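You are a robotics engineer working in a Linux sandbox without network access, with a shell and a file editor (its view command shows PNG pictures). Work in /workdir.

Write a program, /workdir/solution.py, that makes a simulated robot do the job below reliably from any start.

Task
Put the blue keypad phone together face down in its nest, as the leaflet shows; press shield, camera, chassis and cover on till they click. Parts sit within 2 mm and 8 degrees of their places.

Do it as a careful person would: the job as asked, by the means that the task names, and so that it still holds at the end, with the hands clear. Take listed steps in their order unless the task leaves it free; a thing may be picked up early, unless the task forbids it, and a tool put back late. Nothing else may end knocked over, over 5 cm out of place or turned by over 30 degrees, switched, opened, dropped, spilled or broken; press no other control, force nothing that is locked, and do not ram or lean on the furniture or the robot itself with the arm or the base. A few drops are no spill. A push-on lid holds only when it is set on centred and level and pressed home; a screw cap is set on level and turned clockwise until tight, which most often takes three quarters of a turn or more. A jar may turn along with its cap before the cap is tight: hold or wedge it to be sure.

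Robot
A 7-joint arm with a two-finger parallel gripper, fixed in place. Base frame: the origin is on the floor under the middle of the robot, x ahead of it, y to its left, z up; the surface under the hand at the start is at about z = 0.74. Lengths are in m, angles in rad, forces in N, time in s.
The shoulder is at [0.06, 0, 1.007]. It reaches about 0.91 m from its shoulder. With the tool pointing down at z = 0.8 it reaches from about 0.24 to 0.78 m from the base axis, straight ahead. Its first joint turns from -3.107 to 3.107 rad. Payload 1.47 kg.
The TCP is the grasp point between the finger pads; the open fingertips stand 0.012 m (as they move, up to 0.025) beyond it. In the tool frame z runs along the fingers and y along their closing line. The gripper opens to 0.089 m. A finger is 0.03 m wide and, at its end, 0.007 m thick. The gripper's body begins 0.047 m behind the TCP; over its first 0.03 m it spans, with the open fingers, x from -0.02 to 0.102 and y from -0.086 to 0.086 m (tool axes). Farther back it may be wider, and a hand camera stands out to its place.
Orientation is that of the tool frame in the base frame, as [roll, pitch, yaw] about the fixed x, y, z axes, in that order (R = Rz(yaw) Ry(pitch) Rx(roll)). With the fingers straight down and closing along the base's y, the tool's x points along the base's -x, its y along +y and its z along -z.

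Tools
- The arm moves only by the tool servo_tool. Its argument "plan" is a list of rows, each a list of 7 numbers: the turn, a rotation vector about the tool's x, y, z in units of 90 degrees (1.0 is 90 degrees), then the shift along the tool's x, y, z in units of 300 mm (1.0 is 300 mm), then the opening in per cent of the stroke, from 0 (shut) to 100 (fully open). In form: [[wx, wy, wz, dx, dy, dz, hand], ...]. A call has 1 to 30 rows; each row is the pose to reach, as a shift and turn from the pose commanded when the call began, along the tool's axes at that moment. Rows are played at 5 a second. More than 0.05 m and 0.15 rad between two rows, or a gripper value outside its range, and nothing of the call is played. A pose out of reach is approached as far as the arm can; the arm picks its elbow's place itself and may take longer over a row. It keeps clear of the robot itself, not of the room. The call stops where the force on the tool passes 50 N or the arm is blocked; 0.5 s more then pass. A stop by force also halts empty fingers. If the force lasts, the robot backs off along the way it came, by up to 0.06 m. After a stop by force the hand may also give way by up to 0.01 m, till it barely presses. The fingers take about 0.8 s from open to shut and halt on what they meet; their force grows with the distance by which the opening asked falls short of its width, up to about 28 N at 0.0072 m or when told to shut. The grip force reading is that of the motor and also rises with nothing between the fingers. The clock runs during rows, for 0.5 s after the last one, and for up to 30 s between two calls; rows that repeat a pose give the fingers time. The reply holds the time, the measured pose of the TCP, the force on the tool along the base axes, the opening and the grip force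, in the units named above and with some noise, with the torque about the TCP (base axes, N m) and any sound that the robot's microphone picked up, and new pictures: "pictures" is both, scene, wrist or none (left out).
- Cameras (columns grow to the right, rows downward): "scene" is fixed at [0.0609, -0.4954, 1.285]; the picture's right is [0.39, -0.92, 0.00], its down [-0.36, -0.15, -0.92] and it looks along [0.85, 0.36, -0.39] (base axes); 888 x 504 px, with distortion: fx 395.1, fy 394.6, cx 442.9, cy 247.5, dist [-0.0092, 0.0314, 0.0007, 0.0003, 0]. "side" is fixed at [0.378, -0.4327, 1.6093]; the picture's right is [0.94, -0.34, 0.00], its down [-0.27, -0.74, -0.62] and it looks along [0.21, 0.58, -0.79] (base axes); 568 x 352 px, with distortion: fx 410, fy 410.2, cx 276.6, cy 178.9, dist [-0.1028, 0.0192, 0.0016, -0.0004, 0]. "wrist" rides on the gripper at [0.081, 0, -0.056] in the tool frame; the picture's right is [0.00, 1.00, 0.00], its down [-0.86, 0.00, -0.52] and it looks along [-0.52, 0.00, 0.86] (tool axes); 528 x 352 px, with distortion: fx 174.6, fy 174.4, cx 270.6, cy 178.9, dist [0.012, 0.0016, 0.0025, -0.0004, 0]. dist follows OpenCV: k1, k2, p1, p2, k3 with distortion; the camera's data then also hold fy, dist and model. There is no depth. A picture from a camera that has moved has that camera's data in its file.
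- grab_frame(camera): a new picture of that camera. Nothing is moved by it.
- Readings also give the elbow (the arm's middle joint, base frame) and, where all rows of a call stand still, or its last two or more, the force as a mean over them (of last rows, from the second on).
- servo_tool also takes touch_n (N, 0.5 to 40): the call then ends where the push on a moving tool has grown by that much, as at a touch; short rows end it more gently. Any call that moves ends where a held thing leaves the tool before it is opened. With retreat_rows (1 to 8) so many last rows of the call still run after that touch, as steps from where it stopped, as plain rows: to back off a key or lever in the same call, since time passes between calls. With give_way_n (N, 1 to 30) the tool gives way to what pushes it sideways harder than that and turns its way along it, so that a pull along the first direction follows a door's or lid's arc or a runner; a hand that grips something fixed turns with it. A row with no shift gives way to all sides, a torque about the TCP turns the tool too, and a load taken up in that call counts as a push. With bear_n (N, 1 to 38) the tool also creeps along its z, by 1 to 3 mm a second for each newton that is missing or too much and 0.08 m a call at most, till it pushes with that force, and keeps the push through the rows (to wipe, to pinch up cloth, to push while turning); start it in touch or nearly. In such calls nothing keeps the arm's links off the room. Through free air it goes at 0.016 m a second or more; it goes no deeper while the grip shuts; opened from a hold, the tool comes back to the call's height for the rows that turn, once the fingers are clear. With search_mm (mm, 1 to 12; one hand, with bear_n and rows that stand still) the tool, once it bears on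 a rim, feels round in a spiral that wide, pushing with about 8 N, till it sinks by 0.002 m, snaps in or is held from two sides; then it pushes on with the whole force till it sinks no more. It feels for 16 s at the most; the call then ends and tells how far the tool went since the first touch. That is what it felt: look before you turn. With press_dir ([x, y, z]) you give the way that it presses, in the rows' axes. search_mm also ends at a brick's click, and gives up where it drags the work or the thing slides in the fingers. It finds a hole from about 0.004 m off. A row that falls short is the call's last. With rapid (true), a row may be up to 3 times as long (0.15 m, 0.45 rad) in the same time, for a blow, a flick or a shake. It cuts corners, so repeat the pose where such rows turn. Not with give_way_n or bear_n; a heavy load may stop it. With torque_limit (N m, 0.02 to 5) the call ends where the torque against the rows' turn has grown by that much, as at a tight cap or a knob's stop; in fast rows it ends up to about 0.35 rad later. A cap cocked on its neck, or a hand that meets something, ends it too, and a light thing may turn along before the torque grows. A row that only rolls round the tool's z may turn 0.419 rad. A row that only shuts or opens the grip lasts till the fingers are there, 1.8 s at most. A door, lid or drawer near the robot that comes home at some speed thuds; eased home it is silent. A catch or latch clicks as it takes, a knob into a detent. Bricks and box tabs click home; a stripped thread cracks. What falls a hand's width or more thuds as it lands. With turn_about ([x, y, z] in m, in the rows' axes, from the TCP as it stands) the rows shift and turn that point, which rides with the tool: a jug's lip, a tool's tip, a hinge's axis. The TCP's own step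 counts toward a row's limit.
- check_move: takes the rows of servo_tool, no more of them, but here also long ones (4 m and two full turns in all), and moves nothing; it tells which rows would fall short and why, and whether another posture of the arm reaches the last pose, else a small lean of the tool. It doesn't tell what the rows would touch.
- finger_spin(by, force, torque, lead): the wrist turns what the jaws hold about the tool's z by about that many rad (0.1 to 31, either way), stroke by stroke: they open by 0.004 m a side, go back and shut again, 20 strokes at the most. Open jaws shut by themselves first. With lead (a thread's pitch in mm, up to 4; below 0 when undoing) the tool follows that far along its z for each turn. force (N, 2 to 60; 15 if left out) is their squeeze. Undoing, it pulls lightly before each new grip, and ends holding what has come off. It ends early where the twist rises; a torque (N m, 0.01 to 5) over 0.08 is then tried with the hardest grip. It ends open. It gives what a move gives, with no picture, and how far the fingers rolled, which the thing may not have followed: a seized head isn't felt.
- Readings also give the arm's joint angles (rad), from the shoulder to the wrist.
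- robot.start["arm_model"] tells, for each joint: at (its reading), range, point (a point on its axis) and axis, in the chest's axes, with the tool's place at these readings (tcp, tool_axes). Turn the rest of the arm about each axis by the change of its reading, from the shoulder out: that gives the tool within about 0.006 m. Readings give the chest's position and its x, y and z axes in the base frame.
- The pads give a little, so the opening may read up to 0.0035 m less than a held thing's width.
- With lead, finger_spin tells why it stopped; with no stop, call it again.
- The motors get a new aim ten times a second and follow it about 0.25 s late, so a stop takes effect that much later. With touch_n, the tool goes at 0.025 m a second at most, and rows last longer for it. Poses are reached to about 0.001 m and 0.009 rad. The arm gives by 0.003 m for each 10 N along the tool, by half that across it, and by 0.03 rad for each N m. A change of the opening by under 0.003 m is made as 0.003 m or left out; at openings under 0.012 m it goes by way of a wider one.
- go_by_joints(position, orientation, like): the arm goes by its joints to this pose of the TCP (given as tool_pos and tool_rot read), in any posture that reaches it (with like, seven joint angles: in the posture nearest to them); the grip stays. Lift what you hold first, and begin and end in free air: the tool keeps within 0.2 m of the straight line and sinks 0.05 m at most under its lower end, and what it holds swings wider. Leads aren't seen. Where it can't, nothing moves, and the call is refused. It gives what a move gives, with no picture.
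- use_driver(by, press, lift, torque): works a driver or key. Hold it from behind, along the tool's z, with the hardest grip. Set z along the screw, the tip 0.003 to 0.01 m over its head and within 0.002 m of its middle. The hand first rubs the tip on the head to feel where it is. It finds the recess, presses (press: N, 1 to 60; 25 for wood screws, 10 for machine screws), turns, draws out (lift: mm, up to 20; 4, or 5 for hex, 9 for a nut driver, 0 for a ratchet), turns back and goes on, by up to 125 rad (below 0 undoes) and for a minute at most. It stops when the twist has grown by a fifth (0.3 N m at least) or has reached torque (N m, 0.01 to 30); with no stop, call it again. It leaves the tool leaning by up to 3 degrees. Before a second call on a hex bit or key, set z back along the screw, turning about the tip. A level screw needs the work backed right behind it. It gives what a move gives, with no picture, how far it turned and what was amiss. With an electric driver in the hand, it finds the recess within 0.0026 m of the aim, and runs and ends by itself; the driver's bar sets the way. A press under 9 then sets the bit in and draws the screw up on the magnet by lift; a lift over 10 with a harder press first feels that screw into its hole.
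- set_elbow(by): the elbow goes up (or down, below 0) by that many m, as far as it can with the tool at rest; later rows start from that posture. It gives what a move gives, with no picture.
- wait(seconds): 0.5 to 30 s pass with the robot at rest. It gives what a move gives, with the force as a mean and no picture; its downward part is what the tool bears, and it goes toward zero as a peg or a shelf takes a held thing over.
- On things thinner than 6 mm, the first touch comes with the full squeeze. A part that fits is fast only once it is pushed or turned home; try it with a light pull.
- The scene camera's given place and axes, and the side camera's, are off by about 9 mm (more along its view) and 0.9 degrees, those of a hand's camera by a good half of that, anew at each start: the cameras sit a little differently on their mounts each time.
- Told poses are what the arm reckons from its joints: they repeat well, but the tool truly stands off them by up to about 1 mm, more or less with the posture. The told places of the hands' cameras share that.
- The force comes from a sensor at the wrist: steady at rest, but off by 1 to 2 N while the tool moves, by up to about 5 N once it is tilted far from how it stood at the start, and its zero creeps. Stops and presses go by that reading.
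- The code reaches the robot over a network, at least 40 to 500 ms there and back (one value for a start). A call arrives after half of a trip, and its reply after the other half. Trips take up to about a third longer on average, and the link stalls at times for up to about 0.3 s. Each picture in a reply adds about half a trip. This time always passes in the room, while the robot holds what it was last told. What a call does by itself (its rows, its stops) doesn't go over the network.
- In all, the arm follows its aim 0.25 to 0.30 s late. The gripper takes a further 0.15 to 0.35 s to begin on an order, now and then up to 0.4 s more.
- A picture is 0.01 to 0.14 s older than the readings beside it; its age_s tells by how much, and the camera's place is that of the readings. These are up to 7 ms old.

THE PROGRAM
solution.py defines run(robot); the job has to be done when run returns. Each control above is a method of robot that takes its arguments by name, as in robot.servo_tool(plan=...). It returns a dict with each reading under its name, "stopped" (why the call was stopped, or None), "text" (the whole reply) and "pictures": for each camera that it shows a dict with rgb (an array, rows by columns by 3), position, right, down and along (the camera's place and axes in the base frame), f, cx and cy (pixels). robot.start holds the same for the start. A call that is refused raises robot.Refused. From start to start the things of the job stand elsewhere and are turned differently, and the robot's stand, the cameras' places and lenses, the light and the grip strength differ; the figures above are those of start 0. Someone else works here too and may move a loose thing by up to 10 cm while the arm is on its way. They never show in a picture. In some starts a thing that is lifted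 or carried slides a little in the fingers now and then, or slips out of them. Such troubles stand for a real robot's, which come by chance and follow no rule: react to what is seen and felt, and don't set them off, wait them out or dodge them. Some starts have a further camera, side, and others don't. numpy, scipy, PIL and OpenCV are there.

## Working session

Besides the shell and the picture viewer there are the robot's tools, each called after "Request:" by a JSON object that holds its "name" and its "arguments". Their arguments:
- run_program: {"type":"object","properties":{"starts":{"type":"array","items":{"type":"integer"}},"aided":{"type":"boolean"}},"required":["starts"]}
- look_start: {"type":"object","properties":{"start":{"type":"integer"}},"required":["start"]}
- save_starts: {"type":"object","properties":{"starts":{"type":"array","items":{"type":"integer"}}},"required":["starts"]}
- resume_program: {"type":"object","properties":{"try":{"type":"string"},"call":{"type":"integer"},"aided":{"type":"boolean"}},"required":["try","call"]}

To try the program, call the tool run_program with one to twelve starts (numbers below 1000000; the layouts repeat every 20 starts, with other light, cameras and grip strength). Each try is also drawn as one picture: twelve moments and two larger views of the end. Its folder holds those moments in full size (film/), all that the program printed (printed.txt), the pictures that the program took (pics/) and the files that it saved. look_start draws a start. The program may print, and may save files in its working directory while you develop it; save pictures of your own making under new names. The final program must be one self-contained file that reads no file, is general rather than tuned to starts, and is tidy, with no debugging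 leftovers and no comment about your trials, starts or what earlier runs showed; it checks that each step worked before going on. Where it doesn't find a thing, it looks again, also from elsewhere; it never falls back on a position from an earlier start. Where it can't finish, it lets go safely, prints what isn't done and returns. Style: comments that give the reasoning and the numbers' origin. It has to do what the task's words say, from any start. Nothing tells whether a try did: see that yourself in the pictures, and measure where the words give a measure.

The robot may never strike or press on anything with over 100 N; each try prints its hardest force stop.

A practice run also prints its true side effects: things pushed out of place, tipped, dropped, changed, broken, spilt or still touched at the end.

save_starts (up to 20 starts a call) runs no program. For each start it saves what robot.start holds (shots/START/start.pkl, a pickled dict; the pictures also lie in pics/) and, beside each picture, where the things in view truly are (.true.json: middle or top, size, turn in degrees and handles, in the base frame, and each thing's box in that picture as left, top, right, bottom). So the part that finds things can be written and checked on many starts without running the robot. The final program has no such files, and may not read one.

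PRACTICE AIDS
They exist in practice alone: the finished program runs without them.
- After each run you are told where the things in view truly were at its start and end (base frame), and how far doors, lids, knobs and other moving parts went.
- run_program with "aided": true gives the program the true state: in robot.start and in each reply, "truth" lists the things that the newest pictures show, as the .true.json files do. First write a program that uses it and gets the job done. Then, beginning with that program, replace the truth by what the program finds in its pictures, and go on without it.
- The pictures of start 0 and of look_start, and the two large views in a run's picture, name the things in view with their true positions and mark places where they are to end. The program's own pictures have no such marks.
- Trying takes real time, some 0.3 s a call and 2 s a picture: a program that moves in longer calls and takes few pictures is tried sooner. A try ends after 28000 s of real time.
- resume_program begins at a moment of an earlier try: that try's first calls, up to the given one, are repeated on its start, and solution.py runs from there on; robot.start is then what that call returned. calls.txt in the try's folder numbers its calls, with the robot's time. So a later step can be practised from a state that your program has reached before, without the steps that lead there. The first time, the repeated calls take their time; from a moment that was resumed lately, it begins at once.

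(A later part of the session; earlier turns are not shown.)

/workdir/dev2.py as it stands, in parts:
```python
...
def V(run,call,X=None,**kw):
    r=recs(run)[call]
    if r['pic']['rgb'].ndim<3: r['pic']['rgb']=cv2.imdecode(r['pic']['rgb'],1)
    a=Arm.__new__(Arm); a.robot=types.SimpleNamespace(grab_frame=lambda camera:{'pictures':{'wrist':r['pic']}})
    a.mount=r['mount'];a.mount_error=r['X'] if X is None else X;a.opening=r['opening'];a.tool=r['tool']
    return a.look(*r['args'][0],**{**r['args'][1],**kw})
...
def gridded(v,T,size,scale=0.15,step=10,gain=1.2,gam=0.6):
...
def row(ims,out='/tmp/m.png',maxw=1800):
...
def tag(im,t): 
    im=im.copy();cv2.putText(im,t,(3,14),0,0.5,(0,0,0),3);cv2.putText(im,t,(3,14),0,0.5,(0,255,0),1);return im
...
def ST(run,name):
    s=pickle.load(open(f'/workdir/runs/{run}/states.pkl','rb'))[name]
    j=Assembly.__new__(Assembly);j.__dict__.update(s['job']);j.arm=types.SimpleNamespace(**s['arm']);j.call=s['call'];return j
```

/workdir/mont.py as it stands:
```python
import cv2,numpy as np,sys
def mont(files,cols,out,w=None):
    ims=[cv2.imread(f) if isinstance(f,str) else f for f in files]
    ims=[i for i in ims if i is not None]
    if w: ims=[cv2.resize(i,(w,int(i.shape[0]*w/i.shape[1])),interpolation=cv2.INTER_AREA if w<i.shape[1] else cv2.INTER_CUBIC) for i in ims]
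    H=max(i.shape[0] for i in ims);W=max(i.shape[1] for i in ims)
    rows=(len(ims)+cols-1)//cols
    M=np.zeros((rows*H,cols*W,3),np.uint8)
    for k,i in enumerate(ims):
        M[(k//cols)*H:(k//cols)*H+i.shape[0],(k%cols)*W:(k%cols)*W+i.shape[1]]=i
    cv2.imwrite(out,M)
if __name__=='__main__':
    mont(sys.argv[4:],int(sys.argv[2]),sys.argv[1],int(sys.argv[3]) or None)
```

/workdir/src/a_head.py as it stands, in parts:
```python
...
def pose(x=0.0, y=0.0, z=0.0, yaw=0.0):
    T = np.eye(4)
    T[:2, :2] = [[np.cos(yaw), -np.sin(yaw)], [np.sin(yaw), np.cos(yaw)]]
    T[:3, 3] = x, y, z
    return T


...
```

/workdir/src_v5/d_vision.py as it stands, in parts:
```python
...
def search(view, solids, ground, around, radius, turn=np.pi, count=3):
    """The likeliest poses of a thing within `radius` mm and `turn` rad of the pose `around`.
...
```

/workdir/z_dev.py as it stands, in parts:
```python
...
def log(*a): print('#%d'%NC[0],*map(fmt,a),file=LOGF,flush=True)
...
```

Request:
{"name": "run_program", "arguments": {"starts": [64,71,78,63,83,85,86,89,90,92], "aided": true}}

```text
start 64: the program ran to its end; ended at 352 s after 159 calls; force stops 0; side effects: none; picture: runs/029_start64/film.png
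truly, at the start (base frame, m): blue front shell middle [0.282, 0.555, 0.756], turned -42.0 degrees; white number pad middle [0.58, 0.466, 0.755], turned -26.0 degrees; green menu pad middle [0.452, 0.361, 0.755], turned -26.0 degrees; long green board middle [0.152, 0.673, 0.754], turned -42.0 degrees; small screen module middle [0.513, 0.499, 0.754], turned -26.0 degrees; black earpiece middle [0.481, 0.428, 0.754], turned -26.0 degrees; white torch module middle [0.577, 0.382, 0.755], turned -26.0 degrees; coin motor middle [0.623, 0.36, 0.755], turned -26.0 degrees; ringer speaker middle [0.52, 0.329, 0.755], turned -26.0 degrees; yellow sim card middle [0.584, 0.297, 0.753], turned -26.0 degrees; small grey battery middle [0.366, 0.658, 0.756], turned -42.0 degrees; steel board shield middle [0.65, 0.432, 0.755], turned -26.0 degrees; square camera middle [0.529, 0.405, 0.755], turned -26.0 degrees; rear chassis middle [0.217, 0.614, 0.757], turned -42.0 degrees; blue battery cover middle [0.269, 0.746, 0.756], turned 48.0 degrees; module rest middle [0.554, 0.399, 0.746], turned -26.0 degrees
truly, at the end (base frame, m): blue front shell middle [0.418, 0.556, 0.757], turned -45.0 degrees; white number pad middle [0.58, 0.466, 0.755], turned -26.0 degrees; green menu pad middle [0.413, 0.553, 0.757], turned -45.0 degrees; long green board middle [0.152, 0.673, 0.754], turned -42.0 degrees; small screen module middle [0.513, 0.499, 0.754], turned -26.0 degrees; black earpiece middle [0.481, 0.428, 0.754], turned -26.0 degrees; white torch module middle [0.577, 0.382, 0.755], turned -26.0 degrees; coin motor middle [0.623, 0.36, 0.755], turned -26.0 degrees; ringer speaker middle [0.52, 0.329, 0.755], turned -26.0 degrees; yellow sim card middle [0.584, 0.297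, 0.753], turned -26.0 degrees; small grey battery middle [0.366, 0.658, 0.756], turned -42.0 degrees; steel board shield middle [0.65, 0.432, 0.755], turned -26.0 degrees; square camera middle [0.529, 0.405, 0.755], turned -26.0 degrees; rear chassis middle [0.217, 0.614, 0.757], turned -42.0 degrees; blue battery cover middle [0.269, 0.746, 0.756], turned 48.0 degrees; module rest middle [0.554, 0.399, 0.746], turned -26.0 degrees
Not done: the menu pad does not go home. Still to be fitted: menu pad, number pad, earpiece, screen, board, camera, shield, motor, torch, SIM, speaker, chassis, battery, cover

start 71: the program ran to its end; ended at 1079 s after 524 calls; force stops 0; side effects: none; picture: runs/029_start71/film.png
truly, at the start (base frame, m): blue front shell middle [0.507, 0.085, 0.756], turned -94.0 degrees; white number pad middle [0.651, -0.228, 0.755], turned -87.0 degrees; green menu pad middle [0.497, -0.166, 0.755], turned -87.0 degrees; long green board middle [0.52, 0.26, 0.754], turned -94.0 degrees; small screen module middle [0.647, -0.153, 0.754], turned -87.0 degrees; white torch module middle [0.576, -0.265, 0.755], turned -87.0 degrees; ringer speaker middle [0.502, -0.241, 0.755], turned -87.0 degrees; yellow sim card middle [0.506, -0.313, 0.753], turned -87.0 degrees; small grey battery middle [0.641, 0.084, 0.756], turned -94.0 degrees; steel board shield middle [0.656, -0.304, 0.755], turned -87.0 degrees; square camera middle [0.573, -0.212, 0.755], turned -87.0 degrees; rear chassis middle [0.514, 0.173, 0.757], turned -94.0 degrees; blue battery cover middle [0.65, 0.213, 0.756], turned -4.0 degrees; housing rest middle [0.569, 0.169, 0.746], turned -94.0 degrees
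truly, at the end (base frame, m): blue front shell middle [0.639, -0.053, 0.757], turned -90.0 degrees; white number pad middle [0.605, -0.053, 0.756], turned -90.0 degrees; green menu pad middle [0.633, -0.053, 0.756], turned -90.0 degrees; long green board middle [0.638, -0.053, 0.76], turned -90.0 degrees; small screen module middle [0.664, -0.054, 0.757], turned -90.0 degrees; ringer speaker middle [0.592, -0.054, 0.762], turned -90.0 degrees; yellow sim card middle [0.629, -0.053, 0.76], turned -90.0 degrees; small grey battery middle [0.63, -0.053, 0.765], turned -91.0 degrees; steel board shield middle [0.665, -0.053, 0.761], turned -90.0 degrees; rear chassis middle [0.639, -0.053, 0.761], turned -90.0 degrees; blue battery cover middle [0.639, -0.053, 0.766], turned -90.0 degrees; module rest middle [0.58, -0.237, 0.746], turned -87.0 degrees; housing rest middle [0.568, 0.169, 0.746], turned -94.0 degrees; leaflet middle [0.87, -0.12, 0.873], turned -85.0 degrees

start 78: the program ran to its end; ended at 1201 s after 583 calls; force stops 0; side effects: none; picture: runs/029_start78/film.png
truly, at the start (base frame, m): blue front shell middle [0.586, 0.149, 0.756], turned -93.0 degrees; white number pad middle [0.681, -0.125, 0.755], turned -75.0 degrees; green menu pad middle [0.518, -0.096, 0.755], turned -75.0 degrees; long green board middle [0.595, 0.324, 0.754], turned -93.0 degrees; small screen module middle [0.661, -0.053, 0.754], turned -75.0 degrees; black earpiece middle [0.587, -0.074, 0.754], turned -75.0 degrees; white torch module middle [0.615, -0.177, 0.755], turned -75.0 degrees; coin motor middle [0.628, -0.227, 0.755], turned -75.0 degrees; ringer speaker middle [0.537, -0.168, 0.755], turned -75.0 degrees; yellow sim card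 middle [0.555, -0.238, 0.753], turned -75.0 degrees; small grey battery middle [0.719, 0.15, 0.756], turned -93.0 degrees; steel board shield middle [0.7, -0.199, 0.755], turned -75.0 degrees; square camera middle [0.601, -0.125, 0.755], turned -75.0 degrees; rear chassis middle [0.59, 0.236, 0.757], turned -93.0 degrees; blue battery cover middle [0.725, 0.28, 0.756], turned -3.0 degrees; housing rest middle [0.645, 0.234, 0.746], turned -93.0 degrees
truly, at the end (base frame, m): blue front shell middle [0.639, 0.047, 0.757], turned -90.0 degrees; white number pad middle [0.605, 0.047, 0.756], turned -90.0 degrees; green menu pad middle [0.633, 0.047, 0.756], turned -90.0 degrees; long green board middle [0.639, 0.047, 0.76], turned -90.0 degrees; small screen module middle [0.663, 0.047, 0.757], turned -90.0 degrees; black earpiece middle [0.69, 0.047, 0.757], turned -90.0 degrees; white torch module middle [0.685, 0.032, 0.762], turned -90.0 degrees; coin motor middle [0.685, 0.062, 0.761], turned -90.0 degrees; ringer speaker middle [0.592, 0.047, 0.762], turned -90.0 degrees; yellow sim card middle [0.629, 0.047, 0.76], turned -90.0 degrees; small grey battery middle [0.629, 0.047, 0.765], turned -90.0 degrees; steel board shield middle [0.666, 0.047, 0.761], turned -90.0 degrees; square camera middle [0.686, 0.047, 0.762], turned -90.0 degrees; rear chassis middle [0.639, 0.047, 0.761], turned -90.0 degrees; blue battery cover middle [0.639, 0.047, 0.766], turned -90.0 degrees; module rest middle [0.612, -0.148, 0.746], turned -75.0 degrees

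start 63: the program ran to its end; ended at 1088 s after 540 calls; force stops 0; side effects: none; picture: runs/029_start63/film.png
truly, at the start (base frame, m): blue front shell middle [0.583, 0.22, 0.756], turned -90.0 degrees; white number pad middle [0.729, -0.087, 0.755], turned -77.0 degrees; green menu pad middle [0.567, -0.053, 0.755], turned -77.0 degrees; long green board middle [0.583, 0.396, 0.754], turned -90.0 degrees; small screen module middle [0.712, -0.014, 0.754], turned -77.0 degrees; black earpiece middle [0.637, -0.033, 0.754], turned -77.0 degrees; white torch module middle [0.661, -0.136, 0.755], turned -77.0 degrees; coin motor middle [0.673, -0.187, 0.755], turned -77.0 degrees; ringer speaker middle [0.584, -0.126, 0.755], turned -77.0 degrees; yellow sim card middle [0.6, -0.196, 0.753], turned -77.0 degrees; small grey battery middle [0.716, 0.228, 0.756], turned -90.0 degrees; steel board shield middle [0.746, -0.162, 0.755], turned -77.0 degrees; square camera middle [0.649, -0.085, 0.755], turned -77.0 degrees; rear chassis middle [0.583, 0.308, 0.757], turned -90.0 degrees; blue battery cover middle [0.716, 0.358, 0.756], turned 0.0 degrees; module rest middle [0.66, -0.108, 0.746], turned -77.0 degrees
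truly, at the end (base frame, m): blue front shell middle [0.639, 0.097, 0.757], turned -90.0 degrees; white number pad middle [0.605, 0.097, 0.756], turned -90.0 degrees; green menu pad middle [0.633, 0.097, 0.756], turned -90.0 degrees; long green board middle [0.639, 0.097, 0.76], turned -90.0 degrees; small screen module middle [0.664, 0.097, 0.757], turned -90.0 degrees; white torch module middle [0.685, 0.082, 0.762], turned -90.0 degrees; coin motor middle [0.686, 0.112, 0.761], turned -90.0 degrees; ringer speaker middle [0.593, 0.096, 0.762], turned -90.0 degrees; yellow sim card middle [0.63, 0.097, 0.76], turned -90.0 degrees; small grey battery middle [0.63, 0.096, 0.765], turned -90.0 degrees; steel board shield middle [0.666, 0.097, 0.761], turned -90.0 degrees; rear chassis middle [0.639, 0.097, 0.761], turned -90.0 degrees; blue battery cover middle [0.639, 0.097, 0.766], turned -90.0 degrees; module rest middle [0.66, -0.108, 0.746], turned -77.0 degrees; housing rest middle [0.638, 0.308, 0.746], turned -90.0 degrees; leaflet middle [0.923, 0.172, 0.873], turned -87.0 degrees

start 83: the program ran to its end; ended at 1085 s after 536 calls; force stops 0; side effects: none; picture: runs/029_start83/film.png
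truly, at the start (base frame, m): blue front shell middle [0.583, 0.22, 0.756], turned -90.0 degrees; white number pad middle [0.729, -0.087, 0.755], turned -77.0 degrees; green menu pad middle [0.567, -0.053, 0.755], turned -77.0 degrees; long green board middle [0.583, 0.396, 0.754], turned -90.0 degrees; small screen module middle [0.712, -0.014, 0.754], turned -77.0 degrees; black earpiece middle [0.637, -0.033, 0.754], turned -77.0 degrees; white torch module middle [0.661, -0.136, 0.755], turned -77.0 degrees; coin motor middle [0.673, -0.187, 0.755], turned -77.0 degrees; ringer speaker middle [0.584, -0.126, 0.755], turned -77.0 degrees; yellow sim card middle [0.6, -0.196, 0.753], turned -77.0 degrees; small grey battery middle [0.716, 0.228, 0.756], turned -90.0 degrees; steel board shield middle [0.746, -0.162, 0.755], turned -77.0 degrees; rear chassis middle [0.583, 0.308, 0.757], turned -90.0 degrees; blue battery cover middle [0.716, 0.358, 0.756], turned 0.0 degrees; module rest middle [0.66, -0.108, 0.746], turned -77.0 degrees
truly, at the end (base frame, m): blue front shell middle [0.639, 0.097, 0.757], turned -90.0 degrees; white number pad middle [0.605, 0.097, 0.756], turned -90.0 degrees; green menu pad middle [0.633, 0.097, 0.756], turned -90.0 degrees; long green board middle [0.639, 0.097, 0.76], turned -90.0 degrees; small screen module middle [0.664, 0.097, 0.757], turned -90.0 degrees; white torch module middle [0.685, 0.082, 0.762], turned -90.0 degrees; coin motor middle [0.685, 0.112, 0.761], turned -88.0 degrees; ringer speaker middle [0.593, 0.097, 0.762], turned -90.0 degrees; yellow sim card middle [0.629, 0.097, 0.76], turned -90.0 degrees; small grey battery middle [0.629, 0.097, 0.765], turned -90.0 degrees; steel board shield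 middle [0.666, 0.097, 0.761], turned -91.0 degrees; rear chassis middle [0.639, 0.097, 0.761], turned -90.0 degrees; blue battery cover middle [0.639, 0.097, 0.766], turned -90.0 degrees; module rest middle [0.66, -0.108, 0.746], turned -77.0 degrees; housing rest middle [0.638, 0.308, 0.746], turned -90.0 degrees; leaflet middle [0.923, 0.172, 0.873], turned -87.0 degrees

start 85: the program ran to its end; ended at 1116 s after 582 calls; force stops 0; side effects: none; picture: runs/029_start85/film.png
truly, at the start (base frame, m): blue front shell middle [0.566, 0.183, 0.756], turned -96.0 degrees; white number pad middle [0.753, -0.127, 0.755], turned -90.0 degrees; green menu pad middle [0.603, -0.057, 0.755], turned -90.0 degrees; long green board middle [0.584, 0.358, 0.754], turned -96.0 degrees; small screen module middle [0.753, -0.052, 0.754], turned -90.0 degrees; black earpiece middle [0.676, -0.054, 0.754], turned -90.0 degrees; white torch module middle [0.675, -0.16, 0.755], turned -90.0 degrees; coin motor middle [0.675, -0.212, 0.755], turned -90.0 degrees; ringer speaker middle [0.603, -0.132, 0.755], turned -90.0 degrees; yellow sim card middle [0.602, -0.204, 0.753], turned -90.0 degrees; small grey battery middle [0.699, 0.177, 0.756], turned -96.0 degrees; steel board shield middle [0.752, -0.204, 0.755], turned -90.0 degrees; square camera middle [0.676, -0.107, 0.755], turned -90.0 degrees; rear chassis middle [0.575, 0.27, 0.757], turned -96.0 degrees; blue battery cover middle [0.713, 0.306, 0.756], turned -6.0 degrees; module rest middle [0.681, -0.132, 0.746], turned -90.0 degrees
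truly, at the end (base frame, m): blue front shell middle [0.639, 0.047, 0.757], turned -90.0 degrees; white number pad middle [0.605, 0.047, 0.756], turned -90.0 degrees; green menu pad middle [0.633, 0.047, 0.756], turned -90.0 degrees; long green board middle [0.639, 0.047, 0.76], turned -90.0 degrees; small screen module middle [0.663, 0.047, 0.757], turned -90.0 degrees; black earpiece middle [0.69, 0.047, 0.757], turned -91.0 degrees; white torch module middle [0.686, 0.032, 0.762], turned -90.0 degrees; coin motor middle [0.686, 0.062, 0.761], turned -89.0 degrees; ringer speaker middle [0.593, 0.047, 0.762], turned -90.0 degrees; yellow sim card middle [0.63, 0.047, 0.76], turned -90.0 degrees; small grey battery middle [0.63, 0.047, 0.765], turned -90.0 degrees; steel board shield middle [0.666, 0.047, 0.761], turned -90.0 degrees; square camera middle [0.686, 0.047, 0.762], turned -90.0 degrees; rear chassis middle [0.639, 0.047, 0.761], turned -90.0 degrees; blue battery cover middle [0.639, 0.047, 0.766], turned -90.0 degrees; module rest middle [0.681, -0.132, 0.746], turned -90.0 degrees

start 86: the program ran to its end; ended at 469 s after 209 calls; force stops 0; side effects: none; picture: runs/029_start86/film.png
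truly, at the start (base frame, m): blue front shell middle [0.263, 0.562, 0.756], turned -65.0 degrees; white number pad middle [0.614, 0.436, 0.755], turned -36.0 degrees; green menu pad middle [0.47, 0.354, 0.755], turned -36.0 degrees; long green board middle [0.19, 0.722, 0.754], turned -65.0 degrees; small screen module middle [0.553, 0.479, 0.754], turned -36.0 degrees; white torch module middle [0.596, 0.354, 0.755], turned -36.0 degrees; coin motor middle [0.638, 0.324, 0.755], turned -36.0 degrees; ringer speaker middle [0.531, 0.311, 0.755], turned -36.0 degrees; yellow sim card middle [0.59, 0.269, 0.753], turned -36.0 degrees; small grey battery middle [0.381, 0.625, 0.756], turned -65.0 degrees; steel board shield middle [0.677, 0.391, 0.755], turned -36.0 degrees; rear chassis middle [0.227, 0.642, 0.757], turned -65.0 degrees; blue battery cover middle [0.327, 0.743, 0.756], turned 25.0 degrees; housing rest middle [0.277, 0.665, 0.746], turned -65.0 degrees
truly, at the end (base frame, m): blue front shell middle [0.454, 0.521, 0.757], turned -45.0 degrees; white number pad middle [0.432, 0.496, 0.757], turned -45.0 degrees; green menu pad middle [0.45, 0.517, 0.756], turned -45.0 degrees; long green board middle [0.19, 0.722, 0.754], turned -65.0 degrees; small screen module middle [0.553, 0.479, 0.754], turned -36.0 degrees; black earpiece middle [0.51, 0.415, 0.754], turned -36.0 degrees; white torch module middle [0.596, 0.354, 0.755], turned -36.0 degrees; coin motor middle [0.638, 0.324, 0.755], turned -36.0 degrees; ringer speaker middle [0.531, 0.311, 0.755], turned -36.0 degrees; yellow sim card middle [0.59, 0.269, 0.753], turned -36.0 degrees; small grey battery middle [0.381, 0.625, 0.756], turned -65.0 degrees; steel board shield middle [0.677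, 0.391, 0.755], turned -36.0 degrees; rear chassis middle [0.227, 0.642, 0.757], turned -65.0 degrees; blue battery cover middle [0.327, 0.743, 0.756], turned 25.0 degrees; module rest middle [0.576, 0.374, 0.746], turned -36.0 degrees; housing rest middle [0.277, 0.665, 0.746], turned -65.0 degrees
Not done: the number pad does not go home. Still to be fitted: number pad, earpiece, screen, board, camera, shield, motor, torch, SIM, speaker, chassis, battery, cover

start 89: the program ran to its end; ended at 1155 s after 545 calls; force stops 0; side effects: none; picture: runs/029_start89/film.png
truly, at the start (base frame, m): blue front shell middle [0.503, 0.007, 0.756], turned -83.0 degrees; white number pad middle [0.683, -0.311, 0.755], turned -82.0 degrees; green menu pad middle [0.525, -0.262, 0.755], turned -82.0 degrees; long green board middle [0.481, 0.182, 0.754], turned -83.0 degrees; small screen module middle [0.673, -0.237, 0.754], turned -82.0 degrees; black earpiece middle [0.597, -0.249, 0.754], turned -82.0 degrees; white torch module middle [0.611, -0.354, 0.755], turned -82.0 degrees; coin motor middle [0.618, -0.406, 0.755], turned -82.0 degrees; ringer speaker middle [0.535, -0.336, 0.755], turned -82.0 degrees; yellow sim card middle [0.545, -0.408, 0.753], turned -82.0 degrees; small grey battery middle [0.634, 0.032, 0.756], turned -83.0 degrees; steel board shield middle [0.693, -0.388, 0.755], turned -82.0 degrees; square camera middle [0.604, -0.302, 0.755], turned -82.0 degrees; rear chassis middle [0.492, 0.095, 0.757], turned -83.0 degrees; blue battery cover middle [0.618, 0.161, 0.756], turned 7.0 degrees; housing rest middle [0.547, 0.102, 0.746], turned -83.0 degrees
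truly, at the end (base frame, m): blue front shell middle [0.639, -0.103, 0.757], turned -90.0 degrees; white number pad middle [0.605, -0.103, 0.756], turned -90.0 degrees; green menu pad middle [0.633, -0.103, 0.756], turned -90.0 degrees; long green board middle [0.639, -0.103, 0.76], turned -90.0 degrees; small screen module middle [0.664, -0.103, 0.757], turned -90.0 degrees; black earpiece middle [0.69, -0.103, 0.757], turned -90.0 degrees; white torch module middle [0.686, -0.117, 0.762], turned -89.0 degrees; coin motor middle [0.685, -0.088, 0.761], turned -91.0 degrees; ringer speaker middle [0.593, -0.103, 0.762], turned -90.0 degrees; yellow sim card middle [0.63, -0.103, 0.76], turned -90.0 degrees; small grey battery middle [0.63, -0.103, 0.765], turned -90.0 degrees; steel board shield middle [0.666, -0.103, 0.761], turned -90.0 degrees; square camera middle [0.686, -0.103, 0.762], turned -89.0 degrees; rear chassis middle [0.639, -0.103, 0.761], turned -90.0 degrees; blue battery cover middle [0.639, -0.103, 0.766], turned -90.0 degrees; housing rest middle [0.547, 0.102, 0.746], turned -83.0 degrees

start 90: the program ran to its end; ended at 347 s after 167 calls; force stops 0; side effects: none; picture: runs/029_start90/film.png
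truly, at the start (base frame, m): blue front shell middle [0.548, 0.066, 0.756], turned -83.0 degrees; white number pad middle [0.668, -0.287, 0.755], turned -100.0 degrees; green menu pad middle [0.533, -0.191, 0.755], turned -100.0 degrees; long green board middle [0.525, 0.241, 0.754], turned -83.0 degrees; small screen module middle [0.682, -0.213, 0.754], turned -100.0 degrees; ringer speaker middle [0.52, -0.265, 0.755], turned -100.0 degrees; yellow sim card middle [0.507, -0.336, 0.753], turned -100.0 degrees; small grey battery middle [0.679, 0.092, 0.756], turned -83.0 degrees; steel board shield middle [0.655, -0.363, 0.755], turned -100.0 degrees; rear chassis middle [0.537, 0.154, 0.757], turned -83.0 degrees; blue battery cover middle [0.662, 0.221, 0.756], turned 7.0 degrees; module rest middle [0.597, -0.279, 0.746], turned -100.0 degrees
truly, at the end (base frame, m): blue front shell middle [0.639, -0.053, 0.757], turned -90.0 degrees; white number pad middle [0.668, -0.287, 0.755], turned -100.0 degrees; green menu pad middle [0.633, -0.052, 0.757], turned -88.0 degrees; long green board middle [0.525, 0.241, 0.754], turned -83.0 degrees; small screen module middle [0.682, -0.213, 0.754], turned -100.0 degrees; ringer speaker middle [0.52, -0.265, 0.755], turned -100.0 degrees; yellow sim card middle [0.507, -0.336, 0.753], turned -100.0 degrees; small grey battery middle [0.679, 0.092, 0.756], turned -83.0 degrees; steel board shield middle [0.655, -0.363, 0.755], turned -100.0 degrees; rear chassis middle [0.537, 0.154, 0.757], turned -83.0 degrees; blue battery cover middle [0.662, 0.221, 0.756], turned 7.0 degrees; housing rest middle [0.591, 0.161, 0.746], turned -83.0 degrees; module rest middle [0.597, -0.279, 0.746], turned -100.0 degrees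; leaflet middle [0.872, 0.028, 0.873], turned -96.0 degrees
Not done: the menu pad does not go home. Still to be fitted: menu pad, number pad, earpiece, screen, board, camera, shield, motor, torch, SIM, speaker, chassis, battery, cover

start 92: the program ran to its end; ended at 1096 s after 503 calls; force stops 0; side effects: none; picture: runs/029_start92/film.png
truly, at the start (base frame, m): blue front shell middle [0.233, 0.596, 0.756], turned -37.0 degrees; white number pad middle [0.595, 0.397, 0.755], turned -63.0 degrees; green menu pad middle [0.43, 0.39, 0.755], turned -63.0 degrees; long green board middle [0.094, 0.703, 0.754], turned -37.0 degrees; small screen module middle [0.56, 0.464, 0.754], turned -63.0 degrees; coin motor middle [0.566, 0.287, 0.755], turned -63.0 degrees; ringer speaker middle [0.464, 0.324, 0.755], turned -63.0 degrees; yellow sim card middle [0.497, 0.26, 0.753], turned -63.0 degrees; small grey battery middle [0.308, 0.706, 0.756], turned -37.0 degrees; steel board shield middle [0.63, 0.329, 0.755], turned -63.0 degrees; rear chassis middle [0.163, 0.649, 0.757], turned -37.0 degrees; blue battery cover middle [0.205, 0.785, 0.756], turned 53.0 degrees; housing rest middle [0.197, 0.693, 0.746], turned -37.0 degrees
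truly, at the end (base frame, m): blue front shell middle [0.418, 0.555, 0.757], turned -45.0 degrees; white number pad middle [0.395, 0.531, 0.756], turned -45.0 degrees; green menu pad middle [0.414, 0.552, 0.756], turned -45.0 degrees; long green board middle [0.418, 0.555, 0.76], turned -45.0 degrees; small screen module middle [0.436, 0.573, 0.757], turned -45.0 degrees; coin motor middle [0.441, 0.598, 0.761], turned -45.0 degrees; ringer speaker middle [0.386, 0.522, 0.762], turned -45.0 degrees; yellow sim card middle [0.412, 0.549, 0.76], turned -45.0 degrees; small grey battery middle [0.412, 0.549, 0.765], turned -45.0 degrees; steel board shield middle [0.437, 0.574, 0.761], turned -45.0 degrees; rear chassis middle [0.418, 0.555, 0.761], turned -45.0 degrees; blue battery cover middle [0.418, 0.555, 0.766], turned -45.0 degrees; module rest middle [0.533, 0.36, 0.746], turned -63.0 degrees; housing rest middle [0.197, 0.693, 0.746], turned -37.0 degrees; leaflet middle [0.63, 0.724, 0.873], turned -50.0 degrees
```

```bash
cd /workdir && python st.py 029 | cut -c1-330; sed -n '/INSTALL menu/,$p' runs/029_start64/log.txt | cut -c1-170 | head -48
```

```text
029_start63
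029_start64 | menu pad:#88 !! rub [ 1.18 -2.55 0. ] 0.31 | menu pad:#97 !! rub [ 1.17 -2.37 0. ] 0.98 | menu pad:#106 !! rub [ 1.16 -2.3 0. ] 0.90 | menu pad:#115 !! rub [ 1.26 -2.14 0. ] 0.38 | menu pad:#125 !! rub [ 1.35 -2.07 0. ] 0.38 | menu pad:#136 !! rub [ 1.63 -1.9 0. ] 0.33 | menu pad:#146 !! rub [ 1.36 -2.06 0. ] 0.27 
029_start71
029_start78 | menu pad:#95 !! rub [ 0.27 -2.21 0. ] -2.13 | screen:#200 !! MOVED menu pad [633. 48. 757. 2.] -> [633. 47. 757.  | board:#243 !! rub [ 0.09 -2.1 0. ] -0.81 | battery:#531 !! rub [ 1.41 -0.4 0. ] 0.30
029_start83 | menu pad:#90 !! rub [-0.48 -2.27 0. ] -0.59 | menu pad:#99 !! rub [-0.35 -2.2 0. ] -0.55 | menu pad:#108 !! rub [-0.21 -2.08 0. ] -0.63 | number pad:#148 !! rub [0.55 1.63 0. ] 0.08 | screen:#211 !! MOVED number pad [606. 96. 757. 2.] -> [606. 97. 756
029_start85 | number pad:#122 !! rub [1.16 1.12 0. ] 1.12 | number pad:#131 !! rub [ 1.15 -0.55 0. ] 1.30 | number pad:#140 !! rub [ 1.09 -1.02 0. ] 1.33 | number pad:#149 !! rub [ 1.21 -0.14 0. ] 1.24 | number pad:#158 !! rub [ 0.98 -0.92 0. ] 1.32 | number pad:#167 !! rub [ 1.6 -0.23 0. ] 1.26 | number pad:#176 !! rub [ 1.2 -0
029_start86 | menu pad:#104 !! rub [ 1.06 -2.17 0. ] 0.55 | number pad:#141 !! rub [0.16 1.92 0. ] -0.08 | number pad:#150 !! rub [1.37 0.74 0. ] 0.11 | number pad:#160 !! rub [0.72 1.33 0. ] -0.10 | number pad:#169 !! rub [1.18 1.01 0. ] 0.00 | number pad:#178 !! rub [1.05 1.04 0. ] -0.03 | number pad:#187 !! rub [1.23 0.98 0. 
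029_start89
029_start90 | menu pad:#98 !! rub [ 0.29 -2.68 0. ] -1.59 | menu pad:#107 !! rub [ 0.22 -2.63 0. ] -1.80 | menu pad:#116 !! rub [ 0.35 -2.65 0. ] -1.80 | menu pad:#125 !! rub [ 0.17 -2.75 0. ] -1.84 | menu pad:#134 !! rub [ 0.14 -2.67 0. ] -1.87 | menu pad:#143 !! rub [ 0.18 -2.62 0. ] -1.79 | menu pad:#152 !! rub [ 0.26 -2.59 0
029_start92 | screen:#169 !! MOVED menu pad [414. 552. 757. 2.] -> [414. 552. 756
speaker    spot>=0.78 next<=0.47 close>=0.85 slant>=0.86 seat>=0.80 whole>=0.58 off 0.44/0.89 pat -0.37..0.24 
earpiece   spot>=0.86 next<=0.55 close>=0.83 slant>=0.87 seat>=0.88 whole>=0.76 off 1.06/1.29 pat -0.41..0.06 
camera     spot>=0.83 next<=0.61 close>=0.78 slant>=0.84 seat>=0.62 whole>=0.63 off 0.52/0.80 pat 1.04..1.30 [8, 8, 8, 13, 13, 13, 13]
screen     spot>=0.84 next<=0.38 close>=0.86 slant>=0.84 seat>=0.73 whole>=0.80 off 0.53/1.52 pat -0.45..-0.13 
torch      spot>=0.82 next<=0.63 close>=0.82 slant>=0.86 seat>=0.95 whole>=0.62 off 0.40/0.56 pat -0.31..0.11 
number pad spot>=0.82 next<=0.54 close>=0.86 slant>=0.86 seat>=0.90 whole>=0.66 off 0.62/1.07 pat -0.27..1.19 
board      spot>=0.71 next<=0.38 close>=0.76 slant>=0.57 seat>=0.49 whole>=0.83 off 0.77/1.91 pat -0.39..1.22 
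chassis    spot>=0.73 next<=0.35 close>=0.77 slant>=0.77 seat>=0.59 whole>=0.73 off 0.61/1.22 pat 1.00..1.25 [23, 23, 23, 28, 28, 28, 33]
battery    spot>=0.73 next<=0.56 close>=0.74 slant>=0.72 seat>=0.79 whole>=0.62 off 0.43/0.59 pat -0.36..1.26 
SIM        spot>=0.64 next<=0.30 close>=0.78 slant>=0.79 seat>=0.83 whole>=0.63 off 0.30/0.64 pat -0.21..0.31 
motor      spot>=0.67 next<=0.52 close>=0.82 slant>=0.38 seat>=0.92 whole>=0.60 off 0.28/0.51 pat -0.31..0.13 
menu pad   spot>=0.62 next<=0.41 close>=0.61 slant>=0.63 seat>=0.89 whole>=0.62 off 1.49/2.01 pat 0.07..1.31 
cover      spot>=0.71 next<=0.35 close>=0.58 slant>=0.60 seat>=0.52 whole>=0.64 off 1.08/1.62 pat 0.99..1.28 [13, 18, 18, 23, 23, 28, 28]
shell      spot>=0.50 next<=0.41 close>=0.71 slant>=0.65 seat>=0.67 whole>=0.00 off 0.29/0.67 pat -0.21..0.27 
shield     spot>=0.64 next<=0.52 close>=0.62 slant>=0.74 seat>=0.81 whole>=0.71 off 0.41/0.57 pat 0.94..1.43 [18, 18, 18, 18, 28, 28, 28]
#62 #### INSTALL menu pad t=148 cpu=43 ['joint angles: [1.052, 0.97, -0.108, 1.103, 0.103, 1.073, 1.731]'] [ 0.  0.  0. -0. -0. -0.]
#62 grip menu pad 0 0 0.00
#64   whole 0.68 0.37 [ 0.12  0.14 -0.03] in nest [ 0.08 -0.16 -0.09]
#64   carrier 0.69 0.37 [0. 0. 0.]
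#64 grip menu pad 0 0 0.00
#66 == menu pad 0.63 [452.26 361.44 752.89 -26.05°] TRUE [452, 361] yaw -26.0 tilt 0 z [753, 757]
#66 grip menu pad 0 0 0.00
#68   located 0.67 0.68 [-0.05 -0.    0.05  0.    0.    0.01] TRUE [452, 361] yaw -26.0 tilt 0 z [753, 757]
#71   gripped 42.00 8.50 [ 0.  -0.4 -0.1] [ 0.41  1.16  0.18 -0.1 ]
#72   in grip TRUE [452, 361] yaw -26.0 tilt 0 z [753, 757] [452.23 361.45 752.89 -26.14°]
#78   hover [-0.05 -0.06  7.82 -0.13] [-0.2 -0.3 -0.2]
#78   before release [414.42 551.78 761.70 -45.48°] 42.00 9.00
#83   score 0.92 [-1.76  0.53  0.    0.   -0.   -0.18]
#83   whole 0.73 0.36 [-0.07 -0.09  0.12] in nest [ 0.01 -0.25  0.02]
#83   carrier 0.74 0.36 [-0.   -0.01  0.02]
#83   RESULT 0.92 [-1.7   0.62 -0.31] 1.74 TRUE [413, 553] yaw -45.0 tilt 2 z [754, 760]
#88   PAT 0.98 -0.02 [0.  0.  1.9]
#88   !! rub [ 1.18 -2.55  0.  ] 0.31
#92   score 0.93 [-1.22  0.37  0.    0.   -0.   -1.12]
#92   whole 0.74 0.35 [ 0.34 -0.16 -0.1 ] in nest [ 0.35 -0.4  -0.08]
#92   carrier 0.74 0.35 [ 0.   -0.01 -0.02]
#92   RESULT 0.93 [-1.55  0.52 -0.98] 1.69 TRUE [414, 553] yaw -46.0 tilt 2 z [754, 760]
#97   PAT 1.29 -0.02 [-0.2 -0.4  2.1]
#97   !! rub [ 1.17 -2.37  0.  ] 0.98
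#101   score 0.92 [-1.48  0.36  0.    0.   -0.   -0.78]
#101   whole 0.73 0.36 [ 0.02 -0.12  0.09] in nest [ 0.36 -0.52  0.02]
#101   carrier 0.73 0.36 [-0.   -0.01  0.  ]
#101   RESULT 0.92 [-1.5   0.49 -0.9 ] 1.62 TRUE [414, 553] yaw -46.0 tilt 2 z [754, 760]
#106   PAT 1.13 -0.02 [-0.3  0.1  1.8]
#106   !! rub [ 1.16 -2.3   0.  ] 0.90
#110   score 0.92 [-1.59  0.55  0.    0.    0.   -0.33]
#110   whole 0.74 0.37 [-0.15  0.15  0.05] in nest [ 0.21 -0.37  0.07]
#110   carrier 0.73 0.37 [-0.    0.01 -0.  ]
#110   RESULT 0.92 [-1.44  0.37 -0.38] 1.49 TRUE [413, 553] yaw -45.0 tilt 2 z [754, 760]
#115   PAT 0.80 -0.02 [-0.3 -0.2  2.2]
#115   !! rub [ 1.26 -2.14  0.  ] 0.38
#119   score 0.92 [-1.29  0.28  0.    0.   -0.   -0.42]
#119   whole 0.73 0.36 [ 0.14 -0.01 -0.03] in nest [ 0.36 -0.38  0.04]
#119   carrier 0.73 0.36 [ 0.   -0.01 -0.02]
#119   RESULT 0.92 [-1.44  0.3  -0.38] 1.49 TRUE [413, 553] yaw -45.0 tilt 2 z [754, 760]
#125   PAT 1.26 -0.02 [0.3 0.8 1.7]
#125   !! rub [ 1.35 -2.07  0.  ] 0.38
#129   score 0.92 [-1.75 -0.    0.    0.   -0.   -0.43]
#129   whole 0.74 0.37 [-0.23 -0.12 -0.07] in nest [ 0.13 -0.5  -0.03]
#129   carrier 0.74 0.37 [-0.01 -0.   -0.05]
#129   RESULT 0.92 [-1.5   0.11 -0.33] 1.55 TRUE [413, 553] yaw -45.0 tilt 2 z [754, 760]
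#136   PAT 1.05 -0.02 [-0.2  0.2  1.9]
#136   !! rub [ 1.63 -1.9   0.  ] 0.33
```

```bash
cd /workdir && sed -n '/INSTALL menu/,$p' runs/029_start90/log.txt | grep -E "hover|release|RESULT|PAT|rub|in grip|gripped" | cut -c1-150; sed -n '/INSTALL number/,$p' runs/029_start86/log.txt | grep -E "hover|release|RESULT|PAT|rub|in grip|gripped" | cut -c1-150; ls runs/029_start64/ov* runs/029_start90/ov* runs/029_start86/ov*number*| tr '\n' ' '
```

```text
#77   gripped 42.00 10.40 [-0.3  0.5 -0.1] [-0.11 -0.3   0.46  0.2 ]
#78   in grip TRUE [533, -192] yaw -100.0 tilt 0 z [753, 757] [533.38 -191.74 753.12 -100.03°]
#88   hover [-0.08  0.08  7.64 -0.04] [-0.5  0.8 -0.5]
#88   before release [633.77 -53.08 761.75 -90.00°] 42.00 10.70
#93   RESULT 0.91 [-1.69 -0.18  1.59] 1.91 TRUE [633, -52] yaw -88.0 tilt 2 z [754, 760]
#98   PAT 1.14 0.04 [-0.7  0.8  1.9]
#98   !! rub [ 0.29 -2.68  0.  ] -1.59
#102   RESULT 0.91 [-1.63 -0.14  1.8 ] 1.88 TRUE [633, -52] yaw -88.0 tilt 2 z [754, 760]
#107   PAT 1.14 0.04 [-0.6  0.6  1.8]
#107   !! rub [ 0.22 -2.63  0.  ] -1.80
#111   RESULT 0.90 [-1.66 -0.22  1.8 ] 1.91 TRUE [633, -52] yaw -88.0 tilt 2 z [754, 760]
#116   PAT 1.01 0.04 [-0.6  0.5  2. ]
#116   !! rub [ 0.35 -2.65  0.  ] -1.80
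#120   RESULT 0.90 [-1.76 -0.11  1.84] 2.01 TRUE [633, -51] yaw -88.0 tilt 2 z [754, 760]
#125   PAT 1.03 0.04 [-0.9  0.5  2.2]
#125   !! rub [ 0.17 -2.75  0.  ] -1.84
#129   RESULT 0.91 [-1.67 -0.09  1.87] 1.93 TRUE [633, -52] yaw -88.0 tilt 2 z [754, 760]
#134   PAT 1.05 0.04 [-1.3  0.5  2.1]
#134   !! rub [ 0.14 -2.67  0.  ] -1.87
#138   RESULT 0.89 [-1.62 -0.11  1.79] 1.86 TRUE [633, -52] yaw -88.0 tilt 2 z [754, 760]
#143   PAT 1.09 0.04 [-0.8  0.6  2.1]
#143   !! rub [ 0.18 -2.62  0.  ] -1.79
#147   RESULT 0.90 [-1.6  -0.16  1.68] 1.83 TRUE [633, -52] yaw -88.0 tilt 2 z [754, 760]
#152   PAT 1.16 0.04 [-0.5  0.6  2. ]
#152   !! rub [ 0.26 -2.59  0.  ] -1.68
#156   RESULT 0.91 [-1.63  0.06  1.27] 1.80 TRUE [633, -52] yaw -88.0 tilt 2 z [754, 760]
#163   PAT 1.01 0.04 [-0.8  0.7  1.7]
#163   !! rub [-0.09 -2.63  0.  ] -1.27
#123   gripped 42.00 12.60 [-0.1  0.1  0.3] [-0.09  0.49 -0.15  0.19]
#124   in grip TRUE [614, 436] yaw -35.0 tilt 1 z [753, 758] [613.23 436.66 753.23 -35.26°]
#131   hover [-0.07  0.24  8.87  0.02] [0.1 0.  0.2]
#131   before release [430.46 496.94 763.08 -44.91°] 42.00 12.10
#136   RESULT 0.93 [ 0.59 -0.71  0.08] 0.74 TRUE [431, 495] yaw -45.0 tilt 2 z [754, 760]
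#141   PAT 0.93 0.07 [-0.3  0.   2.1]
#141   !! rub [0.16 1.92 0.  ] -0.08
#145   RESULT 0.92 [-0.16 -0.53 -0.11] 0.58 TRUE [431, 496] yaw -45.0 tilt 2 z [754, 760]
#150   PAT 1.02 0.07 [0.7 0.5 1.9]
#150   !! rub [1.37 0.74 0.  ] 0.11
#154   RESULT 0.94 [ 0.14 -0.49  0.1 ] 0.53 TRUE [431, 496] yaw -45.0 tilt 2 z [754, 760]
#160   PAT 1.14 0.07 [-0.2 -0.1  2.4]
#160   !! rub [0.72 1.33 0.  ] -0.10
#164   RESULT 0.93 [-0.05 -0.55 -0.  ] 0.55 TRUE [431, 496] yaw -45.0 tilt 2 z [754, 760]
#169   PAT 1.07 0.07 [-0.1 -0.4  2.3]
#169   !! rub [1.18 1.01 0.  ] 0.00
#173   RESULT 0.93 [-0.01 -0.47  0.03] 0.49 TRUE [431, 496] yaw -45.0 tilt 2 z [754, 760]
#178   PAT 1.26 0.07 [-0.3 -0.4  2.2]
#178   !! rub [1.05 1.04 0.  ] -0.03
#182   RESULT 0.92 [-0.07 -0.57 -0.11] 0.61 TRUE [431, 496] yaw -45.0 tilt 2 z [754, 760]
#187   PAT 1.20 0.07 [ 0.  -0.3  2.2]
#187   !! rub [1.23 0.98 0.  ] 0.11
#191   RESULT 0.93 [-0.11 -0.38 -0.11] 0.42 TRUE [431, 496] yaw -45.0 tilt 2 z [754, 760]
#196   PAT 1.03 0.07 [-0.2 -0.5  2. ]
#196   !! rub [1.22 0.68 0.  ] 0.11
#200   RESULT 0.93 [ 0.23 -0.64 -0.45] 0.81 TRUE [432, 495] yaw -45.0 tilt 2 z [754, 760]
#205   PAT 1.00 0.07 [-0.1 -0.1  2.1]
#205   !! rub [0.69 1.53 0.  ] 0.45
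runs/029_start64/ov_042_shell_a0.jpg runs/029_start64/ov_044_shell_b0.jpg runs/029_start64/ov_048_shell_c0.jpg runs/029_start64/ov_056_shell_f0.jpg runs/029_start64/ov_066_menu-pad_a0.jpg runs/029_start64/ov_068_menu-pad_b0.jpg runs/029_start64/ov_072_menu-pad_c0.jpg runs/029_start64/ov_083_menu-pad_f0.jpg runs/029_start64/ov_092_menu-pad_f0.jpg runs/029_start64/ov_101_menu-pad_f0.jpg runs/029_start64/ov_110_menu-pad_f0.jpg runs/029_start64/ov_119_menu-pad_f0.jpg runs/029_start64/ov_129_menu-pad_f0.jpg runs/029_start64/ov_140_menu-pad_f0.jpg runs/029_start64/ov_150_menu-pad_f0.jpg runs/029_start86/ov_118_number-pad_a0.jpg runs/029_start86/ov_120_number-pad_b0.jpg runs/029_start86/ov_124_number-pad_c0.jpg runs/029_start86/ov_136_number-pad_f0.jpg runs/029_start86/ov_145_number-pad_f0.jpg runs/029_start86/ov_154_number-pad_f0.jpg runs/029_start86/ov_164_number-pad_f0.jpg runs/029_start86/ov_173_number-pad_f0.jpg runs/029_start86/ov_182_number-pad_f0.jpg runs/029_start86/ov_191_number-pad_f0.jpg runs/029_start86/ov_200_number-pad_f0.jpg runs/029_start90/ov_042_shell_a0.jpg runs/029_start90/ov_044_shell_b0.jpg runs/029_start90/ov_048_shell_c0.jpg runs/029_start90/ov_061_shell_f0.jpg runs/029_start90/ov_071_menu-pad_a0.jpg runs/029_start90/ov_073_menu-pad_b0.jpg runs/029_start90/ov_078_menu-pad_c0.jpg runs/029_start90/ov_093_menu-pad_f0.jpg runs/029_start90/ov_102_menu-pad_f0.jpg runs/029_start90/ov_111_menu-pad_f0.jpg runs/029_start90/ov_120_menu-pad_f0.jpg runs/029_start90/ov_129_menu-pad_f0.jpg runs/029_start90/ov_138_menu-pad_f0.jpg runs/029_start90/ov_147_menu-pad_f0.jpg runs/029_start90/ov_156_menu-pad_f0.jpg 
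```

```bash
cd /workdir && cat > first.py <<'EOF'
import re,sys,glob
names=sys.argv[1].split(',')
for d in sorted(sum([glob.glob(f'runs/{a}*') for a in sys.argv[2:]],[])):
    name=None;o={}
    for l in open(d+'/log.txt'):
        m=re.search(r'INSTALL (.*) t=',l) or re.search(r'## recheck (.*)',l)
        if m: name=m.group(1) if 'INSTALL' in l else None
        if name not in names: continue
        m=re.search(r'RESULT \S+ \[(.*?)\]',l)
        if m: o.setdefault(name,[]).append('(%5.1f %4.1f %4.1f'%tuple(map(float,m.group(1).split()))+(' t'+re.search(r'tilt (\d+)',l).group(1) if 'tilt' in l else '')+')')
        m=re.search(r'PAT (\S+) (\S+)',l)
        if m: o[name][-1]+='%4.1f'%(float(m.group(1))-float(m.group(2)))
    print(d[5:].replace('start',''),*['%-52s'%(o[n][0]+(' ..%d '%len(o[n])+o[n][-1] if len(o[n])>1 else '')) for n in names if n in o])
EOF
python first.py "menu pad,number pad" 020 021 029
```

```text
020_40 (  0.1 -0.0 -0.4 t0) 0.1                             (  0.1 -0.0 -0.1 t0) 0.1                            
020_41 (  0.1  0.2 -0.4 t0)-0.0                             ( -0.1 -0.6  0.5 t0)-0.0                            
020_45 (  0.2  0.0  0.2 t0)-0.1                             (  0.1 -1.2 -1.3 t2) 0.7 ..2 ( -0.1 -0.6 -0.4 t0)-0.2
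020_46 ( -0.1  0.5  0.1 t0) 0.0                             ( -0.0 -0.5 -0.1 t0)-0.1                            
020_47 (  0.2  0.7 -0.4 t0) 0.2                             ( -0.3 -0.6  0.2 t0)-0.1                            
020_48 (  0.2  0.6  0.7 t0) 0.0                             ( -0.5 -0.6  0.1 t0) 0.0                            
020_49 ( -0.1 -0.0  0.3 t0) 0.1                             ( -0.0 -0.1  0.6 t0)-0.1                            
020_50 (  0.1  0.2 -0.0 t0) 0.1                             ( -0.0 -0.3  0.4 t0) 0.2                            
021_62 ( -0.2  0.5  0.7)-0.3                                ( -0.2 -0.3 -0.2) 0.2                               
021_63 ( -0.2  0.2  0.4)-0.1                                ( -0.2  0.2 -1.6) 1.3 ..2 (  0.3 -0.3 -0.2) 0.2     
021_64 ( -0.3  0.5  0.2) 0.2                                ( -0.3 -0.3  0.1)-0.0                               
021_71 ( -0.1 -0.2  0.5) 0.1                                ( -0.4 -0.6 -0.4)-0.3                               
021_72 ( -0.3  0.5  0.2) 0.2                                (  0.1 -0.1  0.0)-0.2                               
021_73 (  0.1  0.2 -0.3) 0.0                                ( -0.1 -0.1 -0.5) 0.3                               
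021_74 ( -0.1  0.2  0.2) 0.1                                ( -0.1 -0.4  0.0) 0.0                               
021_75 ( -0.2 -0.2  0.4) 0.2                                ( -0.2 -0.2 -0.2)-0.1                               
021_77 (  0.2  0.2 -0.5) 0.1                                ( -0.2 -0.7 -0.1)-0.1                               
021_78 ( -0.3  0.1  0.4)-0.0                                (  0.1 -0.5 -0.0)-0.0                               
029_63 (  0.3 -0.2 -0.0 t0) 0.1                             ( -0.3 -0.4  0.3 t0) 0.2                            
029_64 ( -1.7  0.6 -0.3 t2) 1.0 ..8 ( -1.5  0.2 -0.0 t2) 1.1
029_71 ( -0.1  0.4  0.6 t0) 0.1                             ( -0.3 -0.3  0.5 t0)-0.3                            
029_78 ( -1.2 -0.1  2.1 t2) 1.2 ..2 ( -0.9 -0.3  2.0 t2) 0.8 (  0.1 -0.3  0.6 t1) 0.0                            
029_83 ( -1.3  0.3  0.6 t2) 0.7 ..4 ( -0.3  0.2  0.5 t0) 0.2 (  0.7 -0.2 -0.1 t2) 0.9 ..2 (  0.5 -0.1 -0.1 t2) 0.0
029_85 ( -1.0  0.3  0.2 t2) 0.1                             (  0.4 -0.4 -1.1 t2) 1.0 ..8 ( -0.1 -0.3 -1.1 t2) 0.7
029_86 ( -1.3  0.5 -0.6 t2) 0.9 ..2 ( -1.2  0.3 -0.2 t2) 0.2 (  0.6 -0.7  0.1 t2) 0.9 ..8 (  0.2 -0.6 -0.5 t2) 0.9
029_89 ( -0.2  0.6 -0.3 t0) 0.4                             ( -0.0 -0.4 -0.5 t0) 0.0                            
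029_90 ( -1.7 -0.2  1.6 t2) 1.1 ..8 ( -1.6  0.1  1.3 t2) 1.0
029_92 ( -0.8 -0.0 -0.3 t2) 0.1                             ( -0.1 -0.5 -0.4 t0)-0.1                            
```

```bash
cd /workdir && python - <<'EOF'
from dev2 import *
ims=[]
for run,calls,n in (('029_start90',(78,93,156),'menu pad'),('029_start86',(136,191),'number pad')):
    j=ST(run,n)
    for c in calls:
        v=V(run,c)
        T=j.spots[n] if c==78 else j.placed['shell']@pose(0,-18,4)
        ims.append(tag(gridded(v,T@pose(z=4) if c==78 else T,(62,76),0.17,0),f'{run[-2:]} #{c}'))
row(ims)
EOF
```

```text
(no output)
```

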